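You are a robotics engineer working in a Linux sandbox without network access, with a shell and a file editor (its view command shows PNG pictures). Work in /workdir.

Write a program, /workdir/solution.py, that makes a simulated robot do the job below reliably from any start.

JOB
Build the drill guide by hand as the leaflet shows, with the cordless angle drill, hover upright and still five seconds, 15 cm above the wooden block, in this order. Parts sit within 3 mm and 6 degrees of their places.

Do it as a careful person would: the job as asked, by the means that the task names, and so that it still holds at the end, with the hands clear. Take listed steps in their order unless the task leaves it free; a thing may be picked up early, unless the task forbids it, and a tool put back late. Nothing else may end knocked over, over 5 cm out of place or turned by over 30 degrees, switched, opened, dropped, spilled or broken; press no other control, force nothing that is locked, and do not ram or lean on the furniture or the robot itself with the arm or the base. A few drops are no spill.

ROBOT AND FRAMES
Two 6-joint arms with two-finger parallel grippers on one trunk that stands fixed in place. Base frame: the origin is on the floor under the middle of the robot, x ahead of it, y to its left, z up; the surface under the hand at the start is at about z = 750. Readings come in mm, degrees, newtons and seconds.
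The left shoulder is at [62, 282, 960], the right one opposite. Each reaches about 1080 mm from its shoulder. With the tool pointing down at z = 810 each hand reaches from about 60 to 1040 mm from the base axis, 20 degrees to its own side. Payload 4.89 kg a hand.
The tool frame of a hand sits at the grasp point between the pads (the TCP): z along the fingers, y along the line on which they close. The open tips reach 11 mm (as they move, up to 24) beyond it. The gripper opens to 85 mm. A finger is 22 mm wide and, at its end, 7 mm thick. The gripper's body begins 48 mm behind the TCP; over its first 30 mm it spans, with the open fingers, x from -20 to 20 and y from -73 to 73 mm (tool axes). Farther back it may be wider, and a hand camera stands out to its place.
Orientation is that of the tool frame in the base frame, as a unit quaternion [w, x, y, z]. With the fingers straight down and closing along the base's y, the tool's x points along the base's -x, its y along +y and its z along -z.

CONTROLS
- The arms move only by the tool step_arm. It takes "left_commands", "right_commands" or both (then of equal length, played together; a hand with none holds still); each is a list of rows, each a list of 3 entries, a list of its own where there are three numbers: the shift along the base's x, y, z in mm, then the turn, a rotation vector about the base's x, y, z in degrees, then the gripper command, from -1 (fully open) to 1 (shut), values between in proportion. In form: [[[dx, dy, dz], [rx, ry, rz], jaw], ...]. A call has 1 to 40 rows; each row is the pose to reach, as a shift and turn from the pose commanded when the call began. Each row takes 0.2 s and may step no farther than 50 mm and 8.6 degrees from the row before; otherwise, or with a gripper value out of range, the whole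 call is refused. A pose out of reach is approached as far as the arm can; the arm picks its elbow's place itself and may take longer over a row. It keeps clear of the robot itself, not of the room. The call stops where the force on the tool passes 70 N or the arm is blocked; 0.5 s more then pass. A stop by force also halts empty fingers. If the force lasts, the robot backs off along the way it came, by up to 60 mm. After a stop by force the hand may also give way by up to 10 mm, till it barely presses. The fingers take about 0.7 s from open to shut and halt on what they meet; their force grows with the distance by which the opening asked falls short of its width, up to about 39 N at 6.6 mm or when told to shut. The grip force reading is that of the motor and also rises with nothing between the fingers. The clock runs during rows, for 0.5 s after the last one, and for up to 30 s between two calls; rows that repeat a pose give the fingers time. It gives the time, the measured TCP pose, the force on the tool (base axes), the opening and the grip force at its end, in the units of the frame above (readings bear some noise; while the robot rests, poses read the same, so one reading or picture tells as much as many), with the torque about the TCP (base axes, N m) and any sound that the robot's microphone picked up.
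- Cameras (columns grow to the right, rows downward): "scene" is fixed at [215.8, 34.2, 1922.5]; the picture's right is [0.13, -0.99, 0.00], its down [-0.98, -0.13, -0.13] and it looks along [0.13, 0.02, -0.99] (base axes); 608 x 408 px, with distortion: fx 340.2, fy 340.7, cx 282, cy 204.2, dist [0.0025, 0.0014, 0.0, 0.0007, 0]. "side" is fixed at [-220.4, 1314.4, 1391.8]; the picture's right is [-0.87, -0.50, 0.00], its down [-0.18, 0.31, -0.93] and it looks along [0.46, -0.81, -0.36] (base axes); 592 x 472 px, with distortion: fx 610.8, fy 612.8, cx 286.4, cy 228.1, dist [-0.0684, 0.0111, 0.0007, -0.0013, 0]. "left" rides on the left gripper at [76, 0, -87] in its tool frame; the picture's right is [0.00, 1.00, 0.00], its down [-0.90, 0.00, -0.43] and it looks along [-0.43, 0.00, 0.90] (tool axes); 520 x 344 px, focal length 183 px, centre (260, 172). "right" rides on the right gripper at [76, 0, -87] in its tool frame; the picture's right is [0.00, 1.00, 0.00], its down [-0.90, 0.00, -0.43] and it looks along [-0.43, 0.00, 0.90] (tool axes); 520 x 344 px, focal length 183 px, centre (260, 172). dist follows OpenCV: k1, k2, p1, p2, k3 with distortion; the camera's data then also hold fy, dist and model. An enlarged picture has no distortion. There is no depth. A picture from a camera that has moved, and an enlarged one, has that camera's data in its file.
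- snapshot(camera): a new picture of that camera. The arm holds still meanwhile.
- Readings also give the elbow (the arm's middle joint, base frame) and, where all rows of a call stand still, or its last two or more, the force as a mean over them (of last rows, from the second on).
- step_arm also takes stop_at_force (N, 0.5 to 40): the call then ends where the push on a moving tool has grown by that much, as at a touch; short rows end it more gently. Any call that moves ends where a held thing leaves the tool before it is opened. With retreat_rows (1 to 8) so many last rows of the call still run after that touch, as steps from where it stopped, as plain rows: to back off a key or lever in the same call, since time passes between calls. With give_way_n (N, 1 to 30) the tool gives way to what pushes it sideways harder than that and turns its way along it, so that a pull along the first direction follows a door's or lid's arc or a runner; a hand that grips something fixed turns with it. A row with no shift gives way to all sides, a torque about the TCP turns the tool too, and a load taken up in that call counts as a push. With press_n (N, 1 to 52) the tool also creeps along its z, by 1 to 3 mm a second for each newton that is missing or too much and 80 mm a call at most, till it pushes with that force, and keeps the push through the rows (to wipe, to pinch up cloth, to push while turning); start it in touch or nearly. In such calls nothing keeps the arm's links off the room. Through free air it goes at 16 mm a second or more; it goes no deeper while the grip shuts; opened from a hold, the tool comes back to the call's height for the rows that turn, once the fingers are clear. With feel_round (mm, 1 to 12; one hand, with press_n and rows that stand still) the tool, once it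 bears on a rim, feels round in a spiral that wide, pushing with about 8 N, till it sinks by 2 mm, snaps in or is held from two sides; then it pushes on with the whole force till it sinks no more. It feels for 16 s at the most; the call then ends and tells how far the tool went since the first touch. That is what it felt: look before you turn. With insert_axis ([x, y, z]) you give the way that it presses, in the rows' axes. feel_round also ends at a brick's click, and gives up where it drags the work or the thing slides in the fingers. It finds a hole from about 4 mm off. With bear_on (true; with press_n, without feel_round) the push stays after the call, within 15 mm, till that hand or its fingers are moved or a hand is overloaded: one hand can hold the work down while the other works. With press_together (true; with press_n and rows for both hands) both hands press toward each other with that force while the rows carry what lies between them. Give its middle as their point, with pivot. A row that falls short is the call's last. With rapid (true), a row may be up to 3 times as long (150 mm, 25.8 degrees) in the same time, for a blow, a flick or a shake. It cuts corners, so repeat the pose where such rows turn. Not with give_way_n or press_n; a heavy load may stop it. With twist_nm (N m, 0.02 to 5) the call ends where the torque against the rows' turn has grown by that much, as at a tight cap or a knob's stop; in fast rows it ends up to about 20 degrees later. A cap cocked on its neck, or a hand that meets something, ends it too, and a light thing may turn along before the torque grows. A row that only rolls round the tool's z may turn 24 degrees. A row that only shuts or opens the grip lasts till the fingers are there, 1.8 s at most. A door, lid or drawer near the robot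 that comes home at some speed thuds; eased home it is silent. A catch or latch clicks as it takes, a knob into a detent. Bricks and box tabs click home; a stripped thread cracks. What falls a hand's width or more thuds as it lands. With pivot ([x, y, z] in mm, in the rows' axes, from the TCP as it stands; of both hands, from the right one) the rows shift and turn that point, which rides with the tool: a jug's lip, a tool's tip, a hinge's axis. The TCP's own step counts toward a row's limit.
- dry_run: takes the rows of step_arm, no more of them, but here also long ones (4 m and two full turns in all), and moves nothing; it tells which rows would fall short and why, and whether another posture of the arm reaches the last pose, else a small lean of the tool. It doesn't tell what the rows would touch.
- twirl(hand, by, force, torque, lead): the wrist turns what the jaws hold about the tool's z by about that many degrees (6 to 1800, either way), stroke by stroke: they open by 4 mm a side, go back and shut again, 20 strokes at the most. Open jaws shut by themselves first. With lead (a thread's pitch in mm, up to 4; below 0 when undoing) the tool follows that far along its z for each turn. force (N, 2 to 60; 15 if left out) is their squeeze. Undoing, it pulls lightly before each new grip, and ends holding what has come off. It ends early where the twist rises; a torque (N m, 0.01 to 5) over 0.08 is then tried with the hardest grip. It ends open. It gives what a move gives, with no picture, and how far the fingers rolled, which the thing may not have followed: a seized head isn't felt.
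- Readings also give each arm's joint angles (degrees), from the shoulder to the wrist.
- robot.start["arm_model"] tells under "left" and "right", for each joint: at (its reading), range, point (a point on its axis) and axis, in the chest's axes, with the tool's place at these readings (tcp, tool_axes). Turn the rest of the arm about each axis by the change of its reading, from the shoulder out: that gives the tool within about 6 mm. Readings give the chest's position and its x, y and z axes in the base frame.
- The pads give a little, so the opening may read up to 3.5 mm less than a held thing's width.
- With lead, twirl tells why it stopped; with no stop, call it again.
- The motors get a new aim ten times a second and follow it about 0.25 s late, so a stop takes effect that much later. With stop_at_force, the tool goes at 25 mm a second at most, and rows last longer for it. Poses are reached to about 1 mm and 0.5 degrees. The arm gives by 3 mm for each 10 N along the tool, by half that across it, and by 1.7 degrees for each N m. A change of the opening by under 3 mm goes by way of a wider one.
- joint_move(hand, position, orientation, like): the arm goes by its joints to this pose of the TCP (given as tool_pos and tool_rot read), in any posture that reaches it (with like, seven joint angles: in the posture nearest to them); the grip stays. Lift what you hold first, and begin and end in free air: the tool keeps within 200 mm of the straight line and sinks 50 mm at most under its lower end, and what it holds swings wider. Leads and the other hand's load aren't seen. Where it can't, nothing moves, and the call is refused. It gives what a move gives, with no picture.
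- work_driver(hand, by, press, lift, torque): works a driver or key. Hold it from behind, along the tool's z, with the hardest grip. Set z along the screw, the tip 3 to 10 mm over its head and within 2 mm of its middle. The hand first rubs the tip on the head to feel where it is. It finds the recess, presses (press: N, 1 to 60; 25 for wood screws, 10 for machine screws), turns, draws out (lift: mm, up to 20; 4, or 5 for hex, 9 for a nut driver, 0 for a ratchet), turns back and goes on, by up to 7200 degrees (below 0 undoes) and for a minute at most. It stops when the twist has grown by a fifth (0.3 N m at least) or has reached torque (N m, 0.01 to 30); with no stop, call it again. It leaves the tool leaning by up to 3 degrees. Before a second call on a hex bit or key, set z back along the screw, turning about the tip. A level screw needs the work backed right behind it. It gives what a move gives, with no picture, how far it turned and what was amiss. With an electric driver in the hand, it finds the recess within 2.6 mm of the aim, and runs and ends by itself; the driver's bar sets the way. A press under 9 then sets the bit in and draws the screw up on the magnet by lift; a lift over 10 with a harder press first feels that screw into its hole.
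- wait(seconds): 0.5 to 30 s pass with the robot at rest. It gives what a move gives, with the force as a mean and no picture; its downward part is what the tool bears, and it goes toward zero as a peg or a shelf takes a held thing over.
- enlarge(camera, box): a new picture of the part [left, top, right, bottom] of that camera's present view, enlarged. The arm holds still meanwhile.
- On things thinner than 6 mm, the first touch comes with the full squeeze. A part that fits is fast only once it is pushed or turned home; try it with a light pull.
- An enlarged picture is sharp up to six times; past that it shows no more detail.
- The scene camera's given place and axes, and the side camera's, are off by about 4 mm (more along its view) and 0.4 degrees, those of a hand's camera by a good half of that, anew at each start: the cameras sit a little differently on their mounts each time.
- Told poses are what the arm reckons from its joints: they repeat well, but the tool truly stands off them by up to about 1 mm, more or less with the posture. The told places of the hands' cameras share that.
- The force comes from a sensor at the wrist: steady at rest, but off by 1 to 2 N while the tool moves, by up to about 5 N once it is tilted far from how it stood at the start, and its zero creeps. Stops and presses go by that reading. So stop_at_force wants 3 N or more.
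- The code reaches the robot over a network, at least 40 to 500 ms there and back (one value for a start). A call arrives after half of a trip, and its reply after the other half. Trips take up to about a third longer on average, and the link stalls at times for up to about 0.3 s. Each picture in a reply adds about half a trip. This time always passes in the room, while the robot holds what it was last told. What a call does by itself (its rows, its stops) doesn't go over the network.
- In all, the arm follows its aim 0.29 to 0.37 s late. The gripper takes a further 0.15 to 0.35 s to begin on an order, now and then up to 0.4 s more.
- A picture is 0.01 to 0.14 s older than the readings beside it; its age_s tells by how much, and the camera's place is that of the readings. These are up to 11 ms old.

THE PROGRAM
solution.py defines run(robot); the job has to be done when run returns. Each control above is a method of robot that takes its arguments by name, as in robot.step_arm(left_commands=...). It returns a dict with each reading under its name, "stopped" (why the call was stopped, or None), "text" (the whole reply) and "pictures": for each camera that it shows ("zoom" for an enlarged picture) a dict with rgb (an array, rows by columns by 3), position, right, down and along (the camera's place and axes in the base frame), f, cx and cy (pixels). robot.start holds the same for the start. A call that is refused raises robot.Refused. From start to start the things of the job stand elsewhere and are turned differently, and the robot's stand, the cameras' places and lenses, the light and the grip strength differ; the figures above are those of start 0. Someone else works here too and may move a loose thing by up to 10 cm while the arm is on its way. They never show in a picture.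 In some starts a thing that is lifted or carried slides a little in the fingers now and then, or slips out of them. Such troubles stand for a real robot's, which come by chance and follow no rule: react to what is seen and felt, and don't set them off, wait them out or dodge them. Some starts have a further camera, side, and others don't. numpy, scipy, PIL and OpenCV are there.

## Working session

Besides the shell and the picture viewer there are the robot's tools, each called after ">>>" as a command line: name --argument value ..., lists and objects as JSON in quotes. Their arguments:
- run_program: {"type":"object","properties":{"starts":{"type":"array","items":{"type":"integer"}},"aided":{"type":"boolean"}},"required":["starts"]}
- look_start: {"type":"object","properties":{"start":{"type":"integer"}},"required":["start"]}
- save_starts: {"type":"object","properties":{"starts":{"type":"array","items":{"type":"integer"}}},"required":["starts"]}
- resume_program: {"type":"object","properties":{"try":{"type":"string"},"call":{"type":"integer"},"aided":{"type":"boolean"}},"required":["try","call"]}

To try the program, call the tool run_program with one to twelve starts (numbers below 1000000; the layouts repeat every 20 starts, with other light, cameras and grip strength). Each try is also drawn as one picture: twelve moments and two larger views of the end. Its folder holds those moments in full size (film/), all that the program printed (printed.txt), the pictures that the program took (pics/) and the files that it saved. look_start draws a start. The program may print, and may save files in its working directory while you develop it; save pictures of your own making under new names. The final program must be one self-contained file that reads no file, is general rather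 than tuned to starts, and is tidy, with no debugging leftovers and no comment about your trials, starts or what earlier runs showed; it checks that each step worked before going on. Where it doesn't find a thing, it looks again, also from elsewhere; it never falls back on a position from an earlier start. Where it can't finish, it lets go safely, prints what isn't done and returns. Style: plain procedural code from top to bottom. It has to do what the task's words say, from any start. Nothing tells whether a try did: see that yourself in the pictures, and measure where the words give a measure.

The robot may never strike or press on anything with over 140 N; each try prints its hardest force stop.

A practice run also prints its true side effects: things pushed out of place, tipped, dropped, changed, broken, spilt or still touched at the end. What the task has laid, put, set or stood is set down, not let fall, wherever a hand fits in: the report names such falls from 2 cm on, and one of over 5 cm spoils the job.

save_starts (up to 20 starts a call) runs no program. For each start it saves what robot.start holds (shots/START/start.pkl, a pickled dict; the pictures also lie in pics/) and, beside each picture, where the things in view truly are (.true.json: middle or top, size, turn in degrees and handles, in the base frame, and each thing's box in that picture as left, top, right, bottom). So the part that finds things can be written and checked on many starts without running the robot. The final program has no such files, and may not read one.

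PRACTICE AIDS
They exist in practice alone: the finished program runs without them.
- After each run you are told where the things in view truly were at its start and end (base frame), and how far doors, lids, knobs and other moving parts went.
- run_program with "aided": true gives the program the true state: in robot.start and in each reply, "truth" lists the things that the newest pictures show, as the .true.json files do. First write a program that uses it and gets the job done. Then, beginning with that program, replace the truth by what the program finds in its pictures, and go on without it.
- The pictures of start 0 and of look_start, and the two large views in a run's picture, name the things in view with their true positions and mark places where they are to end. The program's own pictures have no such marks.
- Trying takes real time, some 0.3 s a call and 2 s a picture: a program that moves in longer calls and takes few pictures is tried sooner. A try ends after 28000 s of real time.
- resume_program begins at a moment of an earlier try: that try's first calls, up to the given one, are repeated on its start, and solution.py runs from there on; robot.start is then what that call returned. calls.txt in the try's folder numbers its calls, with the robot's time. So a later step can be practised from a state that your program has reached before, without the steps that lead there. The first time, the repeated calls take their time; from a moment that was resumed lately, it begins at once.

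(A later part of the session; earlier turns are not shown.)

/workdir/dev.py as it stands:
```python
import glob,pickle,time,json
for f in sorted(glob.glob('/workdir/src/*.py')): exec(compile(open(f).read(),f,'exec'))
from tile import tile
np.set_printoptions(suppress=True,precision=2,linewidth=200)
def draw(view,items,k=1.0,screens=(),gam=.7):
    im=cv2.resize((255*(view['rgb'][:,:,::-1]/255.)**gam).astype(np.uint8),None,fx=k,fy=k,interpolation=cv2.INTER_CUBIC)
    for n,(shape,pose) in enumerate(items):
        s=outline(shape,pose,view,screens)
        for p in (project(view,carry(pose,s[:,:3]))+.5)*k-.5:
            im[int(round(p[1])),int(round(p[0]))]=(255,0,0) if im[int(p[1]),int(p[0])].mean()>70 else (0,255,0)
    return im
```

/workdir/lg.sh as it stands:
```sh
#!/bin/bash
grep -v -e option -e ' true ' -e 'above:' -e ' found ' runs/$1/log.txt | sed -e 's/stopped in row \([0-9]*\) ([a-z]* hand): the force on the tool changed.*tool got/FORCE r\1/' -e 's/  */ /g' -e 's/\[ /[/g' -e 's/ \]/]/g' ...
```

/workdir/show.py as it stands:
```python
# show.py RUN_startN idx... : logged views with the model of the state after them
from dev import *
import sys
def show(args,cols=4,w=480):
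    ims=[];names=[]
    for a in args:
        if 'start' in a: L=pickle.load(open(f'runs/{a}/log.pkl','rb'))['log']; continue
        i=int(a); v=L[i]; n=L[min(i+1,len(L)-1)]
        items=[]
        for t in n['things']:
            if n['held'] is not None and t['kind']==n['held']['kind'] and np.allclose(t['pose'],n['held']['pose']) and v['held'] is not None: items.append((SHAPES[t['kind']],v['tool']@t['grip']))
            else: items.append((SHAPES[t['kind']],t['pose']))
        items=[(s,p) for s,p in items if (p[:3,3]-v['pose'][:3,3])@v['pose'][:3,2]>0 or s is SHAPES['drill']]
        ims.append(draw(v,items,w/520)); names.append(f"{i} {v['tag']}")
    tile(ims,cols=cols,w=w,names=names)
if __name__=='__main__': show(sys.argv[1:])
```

>>> run_program --starts '[13,58,43,47,48,49,52,54,55,56,57,59]' --aided true

```text
start 13: the program ran to its end; ended at 505 s after 221 calls; force stops 0; side effects: none; picture: runs/011_start13/film.png
truly, at the start (base frame, mm): guide post middle [382.0, -163.0, 799.0], turned 73.0 degrees; guide post middle [427.0, 12.0, 799.0], turned -45.0 degrees; guide bar middle [262.0, -35.0, 779.0], turned 95.0 degrees; gold drill bushing middle [560.0, 116.0, 779.0], turned -50.0 degrees; black drill bushing middle [494.0, 122.0, 779.0], turned 124.0 degrees; gold drill bushing middle [467.0, -12.0, 779.0], turned -173.0 degrees; cordless angle drill middle [678.0, 62.0, 956.0], turned -65.0 degrees; wooden block middle [455.0, 207.0, 806.0], turned -92.0 degrees; gold drill bit middle [705.0, 5.0, 1074.0], turned -34.0 degrees; drill chuck middle [687.0, 44.0, 1074.0], turned to -0.0 degrees (shut 0.0, open 360.0); drill direction switch middle [675.0, 70.0, 974.0], slid to -0.0 (shut -5.0, open 5.0); drill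 trigger middle [680.0, 58.0, 941.0], slid to -0.0 (shut 0.0, open 7.0); bar clamp middle [374.0, 355.0, 681.0], turned 152.0 degrees; two amp-hour battery pack middle [679.0, 60.0, 798.0], turned -65.0 degrees; plywood sheet middle [532.0, 41.0, 756.0], turned 90.0 degrees; guide parts board middle [335.0, -10.0, 781.0], turned -90.0 degrees
truly, at the end (base frame, mm): guide post middle [361.0, 198.0, 858.0], turned 101.0 degrees; guide post middle [512.0, 193.0, 858.0], turned 43.0 degrees; guide bar middle [437.0, 196.0, 878.0], turned -2.0 degrees; gold drill bushing middle [400.0, 198.0, 880.0], turned -91.0 degrees; black drill bushing middle [438.0, 196.0, 880.0], turned 123.0 degrees; gold drill bushing middle [476.0, 195.0, 880.0], turned -144.0 degrees; cordless angle drill middle [679.0, 62.0, 956.0], turned -65.0 degrees; wooden block middle [455.0, 207.0, 806.0], turned -92.0 degrees; drill guide leaflet middle [510.0, 657.0, 883.0], turned -100.0 degrees
truly, parts that move: drill chuck turns from 0 (shut) to 360 (open) degrees: -0 at the start, -0 to -0 on the way, 0 at the end; drill direction switch slides from -5 (shut) to 5 (open) mm: -0 at the start, -0 to -0 on the way, 0 at the end; drill trigger slides from 0 (shut) to 7 (open) mm: -0 at the start, -0 to -0 on the way, -0 at the end; sliding clamp jaw slides from 0 (shut) to 135 (open) mm: 41.7 at the start, 41.7 to 41.7 on the way, 41.7 at the end; clamp pump lever turns from 0 (shut) to 19 (open) degrees: -0 at the start, -0 to -0 on the way, -0 at the end
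The guide is built, and the drill has hovered over the block.

start 58: the program ran to its end; ended at 582 s after 262 calls; force stops 0; side effects: none; picture: runs/011_start58/film.png
truly, at the start (base frame, mm): guide post middle [618.0, -103.0, 799.0], turned -169.0 degrees; guide post middle [524.0, -83.0, 799.0], turned 115.0 degrees; guide bar middle [285.0, 54.0, 779.0], turned -92.0 degrees; gold drill bushing middle [377.0, -195.0, 779.0], turned 93.0 degrees; black drill bushing middle [442.0, -182.0, 779.0], turned 27.0 degrees; gold drill bushing middle [361.0, 80.0, 779.0], turned 17.0 degrees; cordless angle drill middle [678.0, 12.0, 956.0], turned -65.0 degrees; wooden block middle [569.0, 150.0, 806.0], turned 91.0 degrees; gold drill bit middle [705.0, -45.0, 1074.0], turned -36.0 degrees; drill chuck middle [687.0, -6.0, 1074.0], turned to -0.0 degrees (shut 0.0, open 360.0); drill direction switch middle [675.0, 20.0, 974.0], slid to -0.0 (shut -5.0, open 5.0); drill trigger middle [680.0, 8.0, 941.0], slid to -0.0 (shut 0.0, open 7.0); guide parts board middle [335.0, -60.0, 781.0], turned -90.0 degrees; plywood sheet middle [532.0, -9.0, 756.0], turned 90.0 degrees; bar clamp middle [374.0, 305.0, 681.0], turned 152.0 degrees; two amp-hour battery pack middle [679.0, 10.0, 798.0], turned -65.0 degrees
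truly, at the end (base frame, mm): guide post middle [663.0, 164.0, 858.0], turned -108.0 degrees; guide post middle [511.0, 161.0, 858.0], turned 145.0 degrees; guide bar middle [586.0, 162.0, 878.0], turned -179.0 degrees; gold drill bushing middle [548.0, 161.0, 880.0], turned 49.0 degrees; black drill bushing middle [586.0, 162.0, 880.0], turned 78.0 degrees; gold drill bushing middle [624.0, 162.0, 880.0], turned -42.0 degrees; cordless angle drill middle [678.0, 12.0, 956.0], turned -65.0 degrees; wooden block middle [569.0, 150.0, 806.0], turned 91.0 degrees; drill guide leaflet middle [527.0, 578.0, 883.0], turned -93.0 degrees
truly, parts that move: drill chuck turns from 0 (shut) to 360 (open) degrees: -0 at the start, -0 to -0 on the way, 0 at the end; drill direction switch slides from -5 (shut) to 5 (open) mm: -0 at the start, -0 to -0 on the way, -0 at the end; drill trigger slides from 0 (shut) to 7 (open) mm: -0 at the start, -0 to -0 on the way, -0 at the end; sliding clamp jaw slides from 0 (shut) to 135 (open) mm: 41.7 at the start, 41.7 to 41.7 on the way, 41.7 at the end
Trouble: the fingers missed the black bushing
The guide is built, and the drill has hovered over the block.

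start 43: the program ran to its end; ended at 523 s after 220 calls; force stops 0; side effects: none; picture: runs/011_start43/film.png
truly, at the start (base frame, mm): guide post middle [572.0, -21.0, 799.0], turned -52.0 degrees; guide post middle [533.0, -249.0, 799.0], turned -16.0 degrees; guide bar middle [302.0, -132.0, 773.0], turned -83.0 degrees; gold drill bushing middle [636.0, -98.0, 779.0], turned 106.0 degrees; black drill bushing middle [460.0, -262.0, 779.0], turned 46.0 degrees; gold drill bushing middle [643.0, -162.0, 779.0], turned -71.0 degrees; cordless angle drill middle [728.0, -137.0, 956.0], turned -65.0 degrees; wooden block middle [556.0, 58.0, 806.0], turned 90.0 degrees; gold drill bit middle [755.0, -195.0, 1074.0], turned -36.0 degrees; drill chuck middle [737.0, -156.0, 1074.0], turned to -0.0 degrees (shut 0.0, open 360.0); drill direction switch middle [725.0, -130.0, 974.0], slid to -0.0 (shut -5.0, open 5.0); drill trigger middle [730.0, -141.0, 941.0], slid to -0.0 (shut 0.0, open 7.0); two amp-hour battery pack middle [729.0, -140.0, 798.0], turned -65.0 degrees; bar clamp middle [424.0, 155.0, 681.0], turned 152.0 degrees; plywood sheet middle [582.0, -158.0, 756.0], turned 90.0 degrees; guide parts board middle [385.0, -210.0, 781.0], turned -90.0 degrees
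truly, at the end (base frame, mm): guide post middle [499.0, 70.0, 858.0], turned -51.0 degrees; guide post middle [651.0, 69.0, 858.0], turned -1.0 degrees; guide bar middle [575.0, 69.0, 878.0], turned 0.0 degrees; gold drill bushing middle [613.0, 69.0, 880.0], turned 151.0 degrees; black drill bushing middle [575.0, 69.0, 880.0], turned 91.0 degrees; gold drill bushing middle [537.0, 69.0, 880.0], turned -56.0 degrees; cordless angle drill middle [728.0, -138.0, 956.0], turned -65.0 degrees; wooden block middle [556.0, 58.0, 806.0], turned 90.0 degrees; drill guide leaflet middle [553.0, 439.0, 883.0], turned -98.0 degrees
truly, parts that move: drill chuck turns from 0 (shut) to 360 (open) degrees: -0 at the start, -0 to -0 on the way, -0 at the end; drill direction switch slides from -5 (shut) to 5 (open) mm: -0 at the start, -0 to -0 on the way, -0 at the end; drill trigger slides from 0 (shut) to 7 (open) mm: -0 at the start, -0 to -0 on the way, -0 at the end; sliding clamp jaw slides from 0 (shut) to 135 (open) mm: 41.7 at the start, 41.7 to 41.7 on the way, 41.7 at the end; clamp pump lever turns from 0 (shut) to 19 (open) degrees: -0 at the start, -0 to -0 on the way, -0 at the end
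The guide is built, and the drill has hovered over the block.

start 47: the program ran to its end; ended at 566 s after 219 calls; force stops 0; side effects: none; picture: runs/011_start47/film.png
truly, at the start (base frame, mm): guide post middle [569.0, -184.0, 799.0], turned -144.0 degrees; guide post middle [498.0, -71.0, 799.0], turned 80.0 degrees; guide bar middle [337.0, -13.0, 784.0], turned 119.0 degrees; gold drill bushing middle [534.0, -16.0, 779.0], turned -21.0 degrees; black drill bushing middle [527.0, 110.0, 779.0], turned 16.0 degrees; gold drill bushing middle [669.0, -93.0, 779.0], turned 54.0 degrees; cordless angle drill middle [728.0, 12.0, 956.0], turned -65.0 degrees; wooden block middle [556.0, 208.0, 806.0], turned 90.0 degrees; gold drill bit middle [755.0, -45.0, 1074.0], turned -35.0 degrees; drill chuck middle [737.0, -6.0, 1074.0], turned to -0.0 degrees (shut 0.0, open 360.0); drill direction switch middle [725.0, 20.0, 974.0], slid to -0.0 (shut -5.0, open 5.0); drill trigger middle [730.0, 8.0, 941.0], slid to -0.0 (shut 0.0, open 7.0); bar clamp middle [424.0, 305.0, 681.0], turned 152.0 degrees; plywood sheet middle [582.0, -9.0, 756.0], turned 90.0 degrees; guide parts board middle [385.0, -60.0, 781.0], turned -90.0 degrees; two amp-hour battery pack middle [729.0, 10.0, 798.0], turned -65.0 degrees
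truly, at the end (base frame, mm): guide post middle [499.0, 219.0, 858.0], turned -53.0 degrees; guide post middle [651.0, 219.0, 858.0], turned 155.0 degrees; guide bar middle [575.0, 220.0, 878.0], turned 180.0 degrees; gold drill bushing middle [613.0, 219.0, 880.0], turned -52.0 degrees; black drill bushing middle [575.0, 220.0, 880.0], turned 15.0 degrees; gold drill bushing middle [537.0, 220.0, 880.0], turned 114.0 degrees; cordless angle drill middle [729.0, 12.0, 956.0], turned -65.0 degrees; wooden block middle [557.0, 208.0, 806.0], turned 90.0 degrees; drill guide leaflet middle [559.0, 580.0, 883.0], turned -85.0 degrees
truly, parts that move: drill chuck turns from 0 (shut) to 360 (open) degrees: -0 at the start, -0 to -0 on the way, -0 at the end; drill direction switch slides from -5 (shut) to 5 (open) mm: -0 at the start, -0 to -0 on the way, -0 at the end; drill trigger slides from 0 (shut) to 7 (open) mm: -0 at the start, -0 to -0 on the way, -0 at the end; sliding clamp jaw slides from 0 (shut) to 135 (open) mm: 41.7 at the start, 41.7 to 41.7 on the way, 41.7 at the end; clamp pump lever turns from 0 (shut) to 19 (open) degrees: -0 at the start, -0 to -0 on the way, -0 at the end
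The guide is built, and the drill has hovered over the block.

start 48: the program ran to its end; ended at 520 s after 220 calls; force stops 0; side effects: none; picture: runs/011_start48/film.png
truly, at the start (base frame, mm): guide post middle [537.0, -24.0, 799.0], turned 63.0 degrees; guide post middle [445.0, -36.0, 799.0], turned -139.0 degrees; guide bar middle [266.0, -275.0, 775.0], turned 104.0 degrees; gold drill bushing middle [623.0, -211.0, 779.0], turned -102.0 degrees; black drill bushing middle [420.0, -176.0, 779.0], turned -155.0 degrees; gold drill bushing middle [501.0, -263.0, 779.0], turned 140.0 degrees; cordless angle drill middle [678.0, -88.0, 956.0], turned -65.0 degrees; wooden block middle [506.0, 108.0, 806.0], turned 90.0 degrees; drill chuck middle [687.0, -106.0, 1074.0], turned to -0.0 degrees (shut 0.0, open 360.0); drill direction switch middle [675.0, -80.0, 974.0], slid to -0.0 (shut -5.0, open 5.0); gold drill bit middle [705.0, -145.0, 1074.0], turned -35.0 degrees; drill trigger middle [680.0, -92.0, 941.0], slid to -0.0 (shut 0.0, open 7.0); bar clamp middle [374.0, 205.0, 681.0], turned 152.0 degrees; two amp-hour battery pack middle [679.0, -90.0, 798.0], turned -65.0 degrees
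truly, at the end (base frame, mm): guide post middle [449.0, 119.0, 858.0], turned 93.0 degrees; guide post middle [600.0, 120.0, 858.0], turned -94.0 degrees; guide bar middle [524.0, 120.0, 878.0], turned -180.0 degrees; gold drill bushing middle [486.0, 120.0, 880.0], turned -71.0 degrees; black drill bushing middle [524.0, 120.0, 880.0], turned -155.0 degrees; gold drill bushing middle [563.0, 120.0, 880.0], turned -129.0 degrees; cordless angle drill middle [677.0, -89.0, 956.0], turned -65.0 degrees; wooden block middle [507.0, 108.0, 806.0], turned 90.0 degrees; drill guide leaflet middle [491.0, 486.0, 883.0], turned -87.0 degrees
truly, parts that move: drill chuck turns from 0 (shut) to 360 (open) degrees: -0 at the start, -0 to -0 on the way, 0 at the end; drill direction switch slides from -5 (shut) to 5 (open) mm: -0 at the start, -0 to -0 on the way, -0 at the end; drill trigger slides from 0 (shut) to 7 (open) mm: -0 at the start, -0 to -0 on the way, -0 at the end; sliding clamp jaw slides from 0 (shut) to 135 (open) mm: 41.7 at the start, 41.7 to 41.7 on the way, 41.7 at the end; clamp pump lever turns from 0 (shut) to 19 (open) degrees: -0 at the start, -0 to -0 on the way, -0 at the end
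The guide is built, and the drill has hovered over the block.

start 49: the program ran to its end; ended at 566 s after 219 calls; force stops 0; side effects: none; picture: runs/011_start49/film.png
truly, at the start (base frame, mm): guide post middle [527.0, 37.0, 799.0], turned -21.0 degrees; guide post middle [509.0, 84.0, 799.0], turned -59.0 degrees; guide bar middle [330.0, -102.0, 784.0], turned -74.0 degrees; gold drill bushing middle [589.0, -156.0, 779.0], turned -21.0 degrees; black drill bushing middle [427.0, -215.0, 779.0], turned 163.0 degrees; gold drill bushing middle [639.0, 102.0, 779.0], turned -123.0 degrees; cordless angle drill middle [728.0, 12.0, 956.0], turned -65.0 degrees; wooden block middle [556.0, 208.0, 806.0], turned 90.0 degrees; gold drill bit middle [755.0, -45.0, 1074.0], turned -35.0 degrees; drill chuck middle [737.0, -6.0, 1074.0], turned to -0.0 degrees (shut 0.0, open 360.0); drill direction switch middle [725.0, 20.0, 974.0], slid to -0.0 (shut -5.0, open 5.0); drill trigger middle [730.0, 8.0, 941.0], slid to -0.0 (shut 0.0, open 7.0); bar clamp middle [424.0, 305.0, 681.0], turned 152.0 degrees; guide parts board middle [385.0, -60.0, 781.0], turned -90.0 degrees; plywood sheet middle [582.0, -9.0, 756.0], turned 90.0 degrees; two amp-hour battery pack middle [729.0, 10.0, 798.0], turned -65.0 degrees
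truly, at the end (base frame, mm): guide post middle [650.0, 220.0, 858.0], turned -21.0 degrees; guide post middle [498.0, 220.0, 858.0], turned -45.0 degrees; guide bar middle [575.0, 220.0, 878.0], turned 0.0 degrees; gold drill bushing middle [613.0, 220.0, 880.0], turned 24.0 degrees; black drill bushing middle [575.0, 221.0, 880.0], turned -122.0 degrees; gold drill bushing middle [537.0, 221.0, 880.0], turned -169.0 degrees; cordless angle drill middle [727.0, 11.0, 956.0], turned -65.0 degrees; wooden block middle [557.0, 208.0, 806.0], turned 90.0 degrees; drill guide leaflet middle [560.0, 602.0, 883.0], turned -88.0 degrees
truly, parts that move: drill chuck turns from 0 (shut) to 360 (open) degrees: -0 at the start, -0 to -0 on the way, 0 at the end; drill direction switch slides from -5 (shut) to 5 (open) mm: -0 at the start, -0 to -0 on the way, -0 at the end; drill trigger slides from 0 (shut) to 7 (open) mm: -0 at the start, -0 to -0 on the way, -0 at the end; sliding clamp jaw slides from 0 (shut) to 135 (open) mm: 41.7 at the start, 41.7 to 41.7 on the way, 41.7 at the end; clamp release button slides from 0 (shut) to 5 (open) mm: -0 at the start, -0 to -0 on the way, -0 at the end; clamp pump lever turns from 0 (shut) to 19 (open) degrees: -0 at the start, -0 to -0 on the way, -0 at the end
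The guide is built, and the drill has hovered over the block.

start 52: the program ran to its end; ended at 590 s after 219 calls; force stops 0; side effects: none; picture: runs/011_start52/film.png
truly, at the start (base frame, mm): guide post middle [587.0, 16.0, 799.0], turned -179.0 degrees; guide post middle [549.0, 116.0, 799.0], turned -124.0 degrees; guide bar middle [335.0, -172.0, 779.0], turned 76.0 degrees; gold drill bushing middle [645.0, -132.0, 779.0], turned -57.0 degrees; black drill bushing middle [506.0, -231.0, 779.0], turned -32.0 degrees; gold drill bushing middle [688.0, -89.0, 779.0], turned 176.0 degrees; cordless angle drill middle [728.0, 13.0, 956.0], turned -65.0 degrees; wooden block middle [556.0, 208.0, 806.0], turned 90.0 degrees; drill direction switch middle [725.0, 20.0, 974.0], slid to -0.0 (shut -5.0, open 5.0); drill chuck middle [737.0, -6.0, 1074.0], turned to -0.0 degrees (shut 0.0, open 360.0); drill trigger middle [730.0, 9.0, 941.0], slid to -0.0 (shut 0.0, open 7.0); gold drill bit middle [755.0, -45.0, 1074.0], turned -35.0 degrees; bar clamp middle [424.0, 305.0, 681.0], turned 152.0 degrees; plywood sheet middle [582.0, -8.0, 756.0], turned 90.0 degrees; two amp-hour battery pack middle [729.0, 10.0, 798.0], turned -65.0 degrees; guide parts board middle [385.0, -60.0, 781.0], turned -90.0 degrees
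truly, at the end (base frame, mm): guide post middle [650.0, 220.0, 858.0], turned -89.0 degrees; guide post middle [499.0, 219.0, 858.0], turned -124.0 degrees; guide bar middle [574.0, 219.0, 878.0], turned -180.0 degrees; gold drill bushing middle [613.0, 219.0, 880.0], turned -26.0 degrees; black drill bushing middle [575.0, 219.0, 880.0], turned 43.0 degrees; gold drill bushing middle [536.0, 218.0, 880.0], turned -139.0 degrees; cordless angle drill middle [729.0, 13.0, 956.0], turned -65.0 degrees; wooden block middle [556.0, 208.0, 806.0], turned 90.0 degrees; drill guide leaflet middle [575.0, 589.0, 883.0], turned -83.0 degrees
truly, parts that move: drill direction switch slides from -5 (shut) to 5 (open) mm: -0 at the start, -0 to -0 on the way, -0 at the end; drill chuck turns from 0 (shut) to 360 (open) degrees: -0 at the start, -0 to -0 on the way, -0 at the end; drill trigger slides from 0 (shut) to 7 (open) mm: -0 at the start, -0 to -0 on the way, -0 at the end; sliding clamp jaw slides from 0 (shut) to 135 (open) mm: 41.7 at the start, 41.7 to 41.7 on the way, 41.7 at the end
The guide is built, and the drill has hovered over the block.

start 54: the program ran to its end; ended at 747 s after 281 calls; force stops 0; side effects: none; picture: runs/011_start54/film.png
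truly, at the start (base frame, mm): guide post middle [534.0, -86.0, 799.0], turned 140.0 degrees; guide post middle [439.0, -24.0, 799.0], turned 81.0 degrees; guide bar middle [314.0, -188.0, 783.0], turned -94.0 degrees; gold drill bushing middle [444.0, -268.0, 779.0], turned -23.0 degrees; black drill bushing middle [419.0, -76.0, 779.0], turned -140.0 degrees; gold drill bushing middle [421.0, -206.0, 779.0], turned -113.0 degrees; cordless angle drill middle [678.0, -38.0, 956.0], turned -65.0 degrees; wooden block middle [506.0, 158.0, 806.0], turned 90.0 degrees; gold drill bit middle [705.0, -95.0, 1074.0], turned -35.0 degrees; drill chuck middle [687.0, -56.0, 1074.0], turned to -0.0 degrees (shut 0.0, open 360.0); drill direction switch middle [675.0, -30.0, 974.0], slid to -0.0 (shut -5.0, open 5.0); drill trigger middle [680.0, -42.0, 941.0], slid to -0.0 (shut 0.0, open 7.0); masking tape strip middle [752.0, 359.0, 750.0], turned 170.0 degrees; plywood sheet middle [532.0, -59.0, 756.0], turned 90.0 degrees; two amp-hour battery pack middle [679.0, -40.0, 798.0], turned -65.0 degrees; drill guide leaflet middle [518.0, 521.0, 883.0], turned -86.0 degrees
truly, at the end (base frame, mm): guide post middle [449.0, 170.0, 858.0], turned 163.0 degrees; guide post middle [601.0, 169.0, 858.0], turned 81.0 degrees; guide bar middle [525.0, 169.0, 878.0], turned 0.0 degrees; gold drill bushing middle [487.0, 170.0, 880.0], turned 36.0 degrees; black drill bushing middle [526.0, 170.0, 880.0], turned -72.0 degrees; gold drill bushing middle [563.0, 169.0, 880.0], turned -68.0 degrees; cordless angle drill middle [678.0, -38.0, 956.0], turned -61.0 degrees; wooden block middle [507.0, 158.0, 806.0], turned 90.0 degrees; drill guide leaflet middle [518.0, 521.0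, 883.0], turned -86.0 degrees
truly, parts that move: drill chuck turns from 0 (shut) to 360 (open) degrees: -0 at the start, -0 to -0 on the way, 0 at the end; drill direction switch slides from -5 (shut) to 5 (open) mm: -0 at the start, -0 to -0 on the way, 0 at the end; drill trigger slides from 0 (shut) to 7 (open) mm: -0 at the start, -0 to -0 on the way, -0 at the end; sliding clamp jaw slides from 0 (shut) to 135 (open) mm: 41.7 at the start, 41.7 to 41.7 on the way, 41.7 at the end; clamp pump lever turns from 0 (shut) to 19 (open) degrees: -0 at the start, -0 to -0 on the way, -0 at the end
Trouble: the fingers met something on the way to the bar
Trouble: the black bushing slipped out
The guide is built, and the drill has hovered over the block.

start 55: the program ran to its end; ended at 474 s after 227 calls; force stops 0; side effects: none; picture: runs/011_start55/film.png
truly, at the start (base frame, mm): guide post middle [569.0, -99.0, 799.0], turned -146.0 degrees; guide post middle [537.0, -265.0, 799.0], turned 26.0 degrees; guide bar middle [298.0, -11.0, 772.0], turned 98.0 degrees; gold drill bushing middle [620.0, -198.0, 779.0], turned -6.0 degrees; black drill bushing middle [467.0, -10.0, 779.0], turned -22.0 degrees; gold drill bushing middle [576.0, -148.0, 779.0], turned 46.0 degrees; cordless angle drill middle [728.0, -38.0, 956.0], turned -65.0 degrees; wooden block middle [585.0, 110.0, 806.0], turned -85.0 degrees; gold drill bit middle [755.0, -95.0, 1074.0], turned -35.0 degrees; drill chuck middle [737.0, -56.0, 1074.0], turned to -0.0 degrees (shut 0.0, open 360.0); drill direction switch middle [725.0, -30.0, 974.0], slid to -0.0 (shut -5.0, open 5.0); drill trigger middle [730.0, -42.0, 941.0], slid to -0.0 (shut 0.0, open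 7.0); bar clamp middle [424.0, 255.0, 681.0], turned 152.0 degrees; guide parts board middle [385.0, -110.0, 781.0], turned -90.0 degrees; drill guide leaflet middle [563.0, 557.0, 883.0], turned -80.0 degrees; plywood sheet middle [582.0, -59.0, 756.0], turned 90.0 degrees
truly, at the end (base frame, mm): guide post middle [569.0, -99.0, 799.0], turned -146.0 degrees; guide post middle [537.0, -265.0, 799.0], turned 26.0 degrees; guide bar middle [298.0, -11.0, 772.0], turned 98.0 degrees; gold drill bushing middle [620.0, -198.0, 779.0], turned -6.0 degrees; black drill bushing middle [467.0, -10.0, 779.0], turned -22.0 degrees; gold drill bushing middle [576.0, -148.0, 779.0], turned 46.0 degrees; cordless angle drill middle [781.0, -237.0, 956.0], turned -98.0 degrees; wooden block middle [585.0, 110.0, 806.0], turned -85.0 degrees; drill guide leaflet middle [563.0, 557.0, 883.0], turned -80.0 degrees; gold drill bit middle [772.0, -300.0, 1074.0], turned -30.0 degrees
truly, parts that move: drill chuck turns from 0 (shut) to 360 (open) degrees: -0 at the start, -0 to -0 on the way, 0 at the end; drill direction switch slides from -5 (shut) to 5 (open) mm: -0 at the start, -0 to -0 on the way, 0 at the end; drill trigger slides from 0 (shut) to 7 (open) mm: -0 at the start, -0 to -0 on the way, -0 at the end; sliding clamp jaw slides from 0 (shut) to 135 (open) mm: 41.7 at the start, 41.7 to 41.7 on the way, 41.7 at the end
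Trouble: the post isn't where it was seen
Trouble: the post isn't where it was seen
Trouble: the post isn't where it was seen
Trouble: the post isn't where it was seen
Trouble: the post isn't where it was seen
Trouble: the post isn't where it was seen
Not done: fit the post, fit the post, fit the bar, fit the black bushing, fit the gold bushing, fit the gold bushing, hover the drill, put the drill back

start 56: the program ran to its end; ended at 531 s after 219 calls; force stops 0; side effects: none; picture: runs/011_start56/film.png
truly, at the start (base frame, mm): guide post middle [548.0, -105.0, 799.0], turned 8.0 degrees; guide post middle [402.0, 43.0, 799.0], turned -157.0 degrees; guide bar middle [300.0, -110.0, 785.0], turned -90.0 degrees; gold drill bushing middle [591.0, -74.0, 779.0], turned 146.0 degrees; black drill bushing middle [421.0, -48.0, 779.0], turned 98.0 degrees; gold drill bushing middle [509.0, -104.0, 779.0], turned 76.0 degrees; cordless angle drill middle [678.0, -37.0, 956.0], turned -65.0 degrees; wooden block middle [506.0, 158.0, 806.0], turned 90.0 degrees; gold drill bit middle [705.0, -95.0, 1074.0], turned -35.0 degrees; drill chuck middle [687.0, -56.0, 1074.0], turned to -0.0 degrees (shut 0.0, open 360.0); drill direction switch middle [675.0, -30.0, 974.0], slid to -0.0 (shut -5.0, open 5.0); drill trigger middle [680.0, -41.0, 941.0], slid to -0.0 (shut 0.0, open 7.0); bar clamp middle [374.0, 255.0, 681.0], turned 152.0 degrees
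truly, at the end (base frame, mm): guide post middle [600.0, 170.0, 858.0], turned 24.0 degrees; guide post middle [448.0, 170.0, 858.0], turned -141.0 degrees; guide bar middle [523.0, 170.0, 878.0], turned 0.0 degrees; gold drill bushing middle [485.0, 169.0, 880.0], turned 161.0 degrees; black drill bushing middle [523.0, 170.0, 880.0], turned 144.0 degrees; gold drill bushing middle [561.0, 170.0, 880.0], turned 77.0 degrees; cordless angle drill middle [679.0, -37.0, 956.0], turned -65.0 degrees; wooden block middle [506.0, 158.0, 806.0], turned 90.0 degrees; drill guide leaflet middle [530.0, 559.0, 883.0], turned -96.0 degrees
truly, parts that move: drill chuck turns from 0 (shut) to 360 (open) degrees: -0 at the start, -0 to -0 on the way, -0 at the end; drill direction switch slides from -5 (shut) to 5 (open) mm: -0 at the start, -0 to -0 on the way, 0 at the end; drill trigger slides from 0 (shut) to 7 (open) mm: -0 at the start, -0 to -0 on the way, -0 at the end; sliding clamp jaw slides from 0 (shut) to 135 (open) mm: 41.7 at the start, 41.7 to 41.7 on the way, 41.7 at the end
The guide is built, and the drill has hovered over the block.

start 57: the program ran to its end; ended at 515 s after 243 calls; force stops 0; side effects: none; picture: runs/011_start57/film.png
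truly, at the start (base frame, mm): guide post middle [534.0, 4.0, 799.0], turned 124.0 degrees; guide post middle [638.0, 48.0, 799.0], turned 15.0 degrees; guide bar middle [331.0, 42.0, 785.0], turned -77.0 degrees; gold drill bushing middle [586.0, 45.0, 779.0], turned -42.0 degrees; black drill bushing middle [484.0, -101.0, 779.0], turned -114.0 degrees; gold drill bushing middle [626.0, -27.0, 779.0], turned 147.0 degrees; cordless angle drill middle [728.0, 62.0, 956.0], turned -65.0 degrees; wooden block middle [556.0, 258.0, 806.0], turned 90.0 degrees; gold drill bit middle [755.0, 5.0, 1074.0], turned -36.0 degrees; drill chuck middle [737.0, 44.0, 1074.0], turned to 0.0 degrees (shut 0.0, open 360.0); bar clamp middle [424.0, 355.0, 681.0], turned 152.0 degrees; drill direction switch middle [725.0, 70.0, 974.0], slid to -0.0 (shut -5.0, open 5.0); drill trigger middle [730.0, 58.0, 941.0], slid to -0.0 (shut 0.0, open 7.0)
truly, at the end (base frame, mm): guide post middle [651.0, 269.0, 858.0], turned 139.0 degrees; guide post middle [499.0, 269.0, 858.0], turned 90.0 degrees; guide bar middle [576.0, 270.0, 878.0], turned 0.0 degrees; gold drill bushing middle [614.0, 270.0, 880.0], turned -72.0 degrees; black drill bushing middle [575.0, 270.0, 880.0], turned -69.0 degrees; gold drill bushing middle [538.0, 270.0, 880.0], turned -153.0 degrees; cordless angle drill middle [728.0, 62.0, 956.0], turned -65.0 degrees; wooden block middle [557.0, 258.0, 806.0], turned 90.0 degrees; drill guide leaflet middle [523.0, 644.0, 883.0], turned -90.0 degrees
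truly, parts that move: drill chuck turns from 0 (shut) to 360 (open) degrees: 0 at the start, 0 to 0 on the way, -0 at the end; drill direction switch slides from -5 (shut) to 5 (open) mm: -0 at the start, -0 to -0 on the way, -0 at the end; drill trigger slides from 0 (shut) to 7 (open) mm: -0 at the start, -0 to -0 on the way, -0 at the end; sliding clamp jaw slides from 0 (shut) to 135 (open) mm: 41.7 at the start, 41.7 to 41.7 on the way, 41.7 at the end; clamp pump lever turns from 0 (shut) to 19 (open) degrees: -0 at the start, -0 to -0 on the way, -0 at the end
The guide is built, and the drill has hovered over the block.

start 59: the program ran to its end; ended at 556 s after 248 calls; force stops 0; side effects: none; picture: runs/011_start59/film.png
truly, at the start (base frame, mm): guide post middle [511.0, -99.0, 799.0], turned -90.0 degrees; guide post middle [563.0, -37.0, 799.0], turned -170.0 degrees; guide bar middle [349.0, -132.0, 785.0], turned 88.0 degrees; gold drill bushing middle [511.0, -24.0, 779.0], turned 63.0 degrees; black drill bushing middle [609.0, 16.0, 779.0], turned 69.0 degrees; gold drill bushing middle [575.0, -129.0, 779.0], turned 83.0 degrees; cordless angle drill middle [728.0, -88.0, 956.0], turned -65.0 degrees; wooden block middle [556.0, 108.0, 806.0], turned 90.0 degrees; gold drill bit middle [755.0, -145.0, 1074.0], turned -36.0 degrees; drill chuck middle [737.0, -106.0, 1074.0], turned to -0.0 degrees (shut 0.0, open 360.0); drill direction switch middle [725.0, -80.0, 974.0], slid to -0.0 (shut -5.0, open 5.0); drill trigger middle [730.0, -92.0, 941.0], slid to -0.0 (shut 0.0, open 7.0); bar clamp middle [424.0, 205.0, 681.0], turned 152.0 degrees; guide parts board middle [385.0, -160.0, 781.0], turned -90.0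 degrees
truly, at the end (base frame, mm): guide post middle [650.0, 119.0, 858.0], turned -90.0 degrees; guide post middle [498.0, 120.0, 858.0], turned -155.0 degrees; guide bar middle [575.0, 120.0, 878.0], turned 180.0 degrees; gold drill bushing middle [613.0, 120.0, 880.0], turned 48.0 degrees; black drill bushing middle [575.0, 120.0, 880.0], turned 86.0 degrees; gold drill bushing middle [537.0, 121.0, 880.0], turned 112.0 degrees; cordless angle drill middle [732.0, -86.0, 956.0], turned -65.0 degrees; wooden block middle [557.0, 108.0, 806.0], turned 90.0 degrees; drill guide leaflet middle [552.0, 502.0, 883.0], turned -90.0 degrees
truly, parts that move: drill chuck turns from 0 (shut) to 360 (open) degrees: -0 at the start, -0 to -0 on the way, 0 at the end; drill direction switch slides from -5 (shut) to 5 (open) mm: -0 at the start, -0 to -0 on the way, -0 at the end; drill trigger slides from 0 (shut) to 7 (open) mm: -0 at the start, -0 to -0 on the way, -0 at the end; sliding clamp jaw slides from 0 (shut) to 135 (open) mm: 41.7 at the start, 41.7 to 41.7 on the way, 41.7 at the end; clamp pump lever turns from 0 (shut) to 19 (open) degrees: -0 at the start, -0 to -0 on the way, -0 at the end
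Trouble: the black bushing has been moved
The guide is built, and the drill has hovered over the block.
```

```bash
cd /workdir; ./lg.sh 011_start55 | head -24; for s in 58 54 57 59; do echo == $s; ./lg.sh 011_start$s | grep -B4 -A1 -e TROUBLE -e 'FORCE r[1-9] '; done
```

```text
 58 #12 cal right 7 [-1.92 1.15 -3.18 0.12 -0.09 0.07 567.75 96.01 850.88 -174.88] 0.43 0.2
 97 #19 cal left 7 [-0.41 0.16 0.96 0.14 0.23 0.03 567.11 96.43 850.16 -175.04] 0.25 0.09
 112 #25 spot black [462.5 -10. 761.16] 0.57 (465.1 -9.9 761.3) 0.61
 112 #27 spot gold [620. -197.5 761.16] 0.48 (618.6 -198.2 761.2) 0.62
 112 #29 spot gold [575. -147.5 761.16] 0.48 (574.5 -148.1 761.2) 0.6
 112 #31 spot post [660. 102.5 850.17] 0.46 (614.7 94.3 863.1 y0.4 l93.3) 0.18
 112 #33 spot post [567.5 -97.5 761.16] 0.42 (567.4 -98.9 761.2) 0.45
 145 #35 loose post (698.5 95.1 860.5 y179.1 l88.9) 0.16 was (614.7 94.3 863.1 y0.4 l93.3)
 145 #35 TROUBLE the post isn't where it was seen
 166 #41 spot black [465. -10. 761.16] 0.54 (465.3 -10.2 761.2) 0.58
 166 #43 spot gold [620. -200. 761.16] 0.51 (618.9 -198.5 761.1) 0.69
 166 #45 spot gold [575. -147.5 761.16] 0.44 (574.7 -148.4 761.1) 0.64
 166 #47 spot post [660. 105. 850.17] 0.44 (696.0 93.7 860.6 y177.9 l87.8) 0.18
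 166 #49 spot post [567.5 -100. 761.16] 0.42 (567.6 -99.2 761.2) 0.54
 199 #51 loose post (609.2 100.0 863.1 y0.3 l90.9) 0.15 was (696.0 93.7 861.3 y177.9 l87.8)
 199 #51 TROUBLE the post isn't where it was seen
 220 #57 spot black [462.5 -10. 761.88] 0.55 (465.3 -10.0 761.9) 0.63
 220 #59 spot gold [575. -147.5 761.88] 0.52 (574.5 -148.1 761.9) 0.6
 220 #61 spot gold [620. -197.5 761.88] 0.47 (618.6 -198.0 761.9) 0.62
 220 #63 spot post [660. 102.5 850.88] 0.45 (614.7 94.2 862.5 y-1.2 l90.4) 0.18
 220 #65 spot post [535. -265. 761.88] 0.41 (535.6 -265.2 761.9) 0.55
 252 #67 loose post (698.3 94.8 859.6 y178.1 l86.5) 0.2 was (614.7 94.2 861.8 y-1.2 l90.4)
 252 #67 TROUBLE the post isn't where it was seen
 271 #73 spot black [465. -10. 761.16] 0.55 (465.3 -9.7 761.3) 0.6
== 58
 156 #37 held [0.7 -0.2 -0. -0.1 0.8 0.] 0.38 0.43 
 159 #38 held [0.3 -0.1 -0. 0. 0.2 0.] 0.47 0.51 
 165 #39 seat block [-0.75 1.64 -0.02] 0.91
 167 #40 held [0.1 -0. -0. 0.1 0. -0.] 0.50 0.54 
 171 #40 stop: FORCE r6 [33.9 0.2] [0.1, 0.0, 1.3]
 171 #40 down: miss [-0.59 0.12 29.94] [0.1, 0.0, 1.3] before -0.1
--
 295 #62 loose black (440.9 -181.9 761.2) 0.71 was (440.1 -183.4 761.2)
 295 #62 take black left z [-0. -0. -1.] in part [0. 0. -1.] w 24 gap 8 cost 0.91 to 0
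 301 #63 pre 0.82
 309 #63 width 0.0 24.6 [0.7, 0.0, 0.3]
 313 #63 TROUBLE the fingers missed the black
 334 #69 spot black [465. -132.5 760.92] 0.35 (466.3 -132.3 761.2) 0.59
--
 546 #105 held [2.1 -0. 0.2 0. 2. -0.] 0.95
 559 #106 held [0. -0. -0. 0. -0. 0.] 0.80
 559 #106 hover (566.6 150.4 999.2 y-65.0 l0.2) [-1.1, -3.1, -15.7] 50.8
 564 #108 held [-0. 0. -0. -0. 0. -0.] 0.85
 570 #108 stop: FORCE r9 [10.8 0.2] [-0.8, -1.9, -14.1]
 570 #108 down: miss [0.04 -0.53 -1.19] [-0.8, -1.9, -14.1] before -15.8
== 54
 284 #51 loose bar (313.6 -186.8 782.9 y85.6 l8.3) 0.86 was (313.3 -188.1 782.1 y85.6 l8.1)
 284 #51 take bar left z [-0.02 0.14 -0.99] in part [-0. 0. -1.] w 36.0 gap 7 cost 1.86 to 0
 294 #52 pre 0.93
 298 #52 stop: FORCE r11 [9.4 0.4] [-1.0, 0.8, 1.6]
 301 #52 TROUBLE the fingers met something on the way to the bar
 326 #58 spot black [417.5 -75. 761.3] 0.5 (417.9 -76.2 761.3) 0.59
--
 429 #74 held [-0.3 0.2 -0.2 0. -0.1 -0.] 0.67 0.67 
 433 #75 held [0.2 0. -0.1 -0. 0.2 -0.] 0.75 0.76 
 438 #75 SOUND heard thud
 438 #75 stop: stopped in row 16 (left hand): the held thing left the tool; the commanded pose is now the measured one [105.2 30.7] [-0.1, 0.3, 0.7]
 438 #75 TROUBLE the black slipped out
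 457 #81 spot black [442.5 60. 761.3] 0.43 (443.7 60.0 761.2) 0.57
--
 704 #117 held [-0. -0. 0. 0. -0. 0.] 0.98
 720 #118 held [2.1 0. 0.2 -0. 2. 0.] 0.79
 720 #118 hover (505.6 159.8 998.1 y-81.3 l2.2) [-2.1, -3.2, -14.8] 50.8
 727 #120 held [3.6 0. 5.4 0. -4. 0.] 0.74
 733 #120 stop: FORCE r9 [13. 0.8] [-3.7, -2.3, -11.0]
 733 #120 down: miss [-1.1 -0.64 0.95] [-3.7, -2.3, -11.0] before -14.8
== 57
 204 #45 held [1.4 0.3 -0.8 0.2 2.2 -0.1] 0.35 0.41 FREE
 206 #46 held [0.1 -0. 0. 0. 0.1 -0.] 0.42 0.42 
 212 #47 seat block [0.12 0.18 0.01] 0.83
 216 #48 held [-0.2 0. 0.1 -0.1 -0.3 0.] 0.49 0.48 
 219 #48 stop: FORCE r5 [34. 0.2] [-0.5, -1.5, 0.4]
 219 #48 down: miss [-0.28 -0.23 30.] [-0.5, -1.5, 0.4] before -0.1
 221 #49 held [-0.2 0. 0.1 -0. -0.2 0.] 0.49 0.47 
 224 #50 seat block [-0.16 0.13 0.] 0.92
 227 #51 held [-0.2 0. 0. -0. -0.3 0.] 0.48 0.49 
 230 #51 stop: FORCE r6 [33.9 0.4] [-0.3, -1.8, 0.6]
 230 #51 down: miss [0.2 -0.39 29.86] [-0.3, -1.8, 0.6] before -0.6
 233 #52 held [-0.1 -0. 0. -0. -0.1 0.] 0.50 0.50 
 236 #53 seat block [0.26 -0.25 0.] 0.91
 238 #54 held [-0.1 0. -0. -0. -0.1 0.] 0.51 0.51 
 242 #54 stop: FORCE r6 [34.2 0.3] [-1.0, -1.1, 1.1]
 242 #54 down: miss [0.2 -0.23 30.17] [-1.0, -1.1, 1.1] before -0.2
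--
 481 #98 held [2.2 0. -1.8 -0. 2. 0.] 0.99
 494 #99 held [-0. 0. 2. 0. -0. 0.] 0.78
 494 #99 hover (559.4 259.7 999.2 y-66.2 l0.4) [-2.9, -2.4, -11.9] 50.9
 500 #101 held [0. -0. -0. 0. -0. -0.] 0.87
 505 #101 stop: FORCE r8 [11.3 0.3] [-2.5, -1.1, -11.1]
 505 #101 down: miss [0.03 0.03 -0.67] [-2.5, -1.1, -11.1] before -12.1
== 59
 272 #57 sits bar [0.12 -0.06 0.98] 0.3 0.81
 288 #59 loose black (608.9 16.5 762.1) 0.69 was (610.2 15.2 761.9)
 288 #59 take black right z [-0. -0. -1.] in part [0. 0. -1.] w 24 gap 8 cost 1.78 to 0
 300 #60 pre 0.02
 300 #60 TROUBLE the black has been moved
 322 #66 spot black [547.5 -17.5 761.89] 0.49 (548.9 -16.0 762.0) 0.67
--
 520 #102 held [2.1 0. 0.3 0. 2. 0.] 0.92
 533 #103 held [0. -0. -0. -0. -0. -0.] 0.76
 533 #103 hover (556.7 109.7 1000.7 y-64.3 l0.2) [-1.2, 1.7, -12.3] 50.8
 539 #105 held [3.9 -0. -1.7 0. 4. 0.] 0.83
 544 #105 stop: FORCE r8 [11.3 0.1] [-0.1, 1.7, -8.7]
 544 #105 down: miss [0.01 0.16 -0.68] [-0.1, 1.7, -8.7] before -11.5
```

```bash
cd /workdir; ./lg.sh 011_start57 | sed -n 8,42p; python3 show.py 011_start55 30 31 34 35 011_start57 42 43 44 45 46 48 51 58
```

```text
 143 #35 loose post (534.9 4.3 761.6) 0.45 was (535.0 4.7 761.4)
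 143 #35 take post left z [-0. -0. -1.] in part [0. 0. -1.] w 21.6 gap 8 cost 0.8 to 2
 154 #36 pre 0.49
 160 #36 width 21.7 40.3 [-0.8, 0.2, -0.2]
 160 #37 held [0.5 0. -0.1 0.2 0.9 -0.] 0.48 0.46 
 163 #38 held [0.1 -0. -0. 0. 0.1 -0.] 0.48 0.51 
 168 #39 seat block [-0.9 -0.19 -0.04] 0.9
 171 #40 held [-0. -0. -0. -0. -0. 0.] 0.51 0.52 
 177 #40 stop: FORCE r15 [4.3 0.1] [-0.4, -0.1, -0.2]
 177 #40 down: miss [-0.04 -0.14 0.27] [-0.4, -0.1, -0.2] before -0.6
 180 #41 sits post [0.05 -0.27 0.19] 0.3 0.51
 188 #43 loose post (639.2 48.3 761.5) 0.44 was (639.5 48.3 761.5)
 188 #43 take post left z [0.25 0.07 -0.97] in part [0.25 0.07 -0.97] w 21.6 gap 8 cost 1.59 to -2
 197 #44 pre 0.32
 204 #44 width 22.0 41.8 [-2.0, -0.1, 0.6]
 204 #45 held [1.4 0.3 -0.8 0.2 2.2 -0.1] 0.35 0.41 FREE
 206 #46 held [0.1 -0. 0. 0. 0.1 -0.] 0.42 0.42 
 212 #47 seat block [0.12 0.18 0.01] 0.83
 216 #48 held [-0.2 0. 0.1 -0.1 -0.3 0.] 0.49 0.48 
 219 #48 stop: FORCE r5 [34. 0.2] [-0.5, -1.5, 0.4]
 219 #48 down: miss [-0.28 -0.23 30.] [-0.5, -1.5, 0.4] before -0.1
 221 #49 held [-0.2 0. 0.1 -0. -0.2 0.] 0.49 0.47 
 224 #50 seat block [-0.16 0.13 0.] 0.92
 227 #51 held [-0.2 0. 0. -0. -0.3 0.] 0.48 0.49 
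 230 #51 stop: FORCE r6 [33.9 0.4] [-0.3, -1.8, 0.6]
 230 #51 down: miss [0.2 -0.39 29.86] [-0.3, -1.8, 0.6] before -0.6
 233 #52 held [-0.1 -0. 0. -0. -0.1 0.] 0.50 0.50 
 236 #53 seat block [0.26 -0.25 0.] 0.91
 238 #54 held [-0.1 0. -0. -0. -0.1 0.] 0.51 0.51 
 242 #54 stop: FORCE r6 [34.2 0.3] [-1.0, -1.1, 1.1]
 242 #54 down: miss [0.2 -0.23 30.17] [-1.0, -1.1, 1.1] before -0.2
 244 #55 held [-0. -0. -0. 0. -0. -0.] 0.49 0.48 
 247 #56 seat block [-0.02 0.16 0.] 0.9
 249 #57 held [-0. 0. -0. -0. -0. 0.] 0.50 0.50 
 255 #57 stop: FORCE r15 [4.5 0.2] [-0.2, -1.0, 0.7]
```

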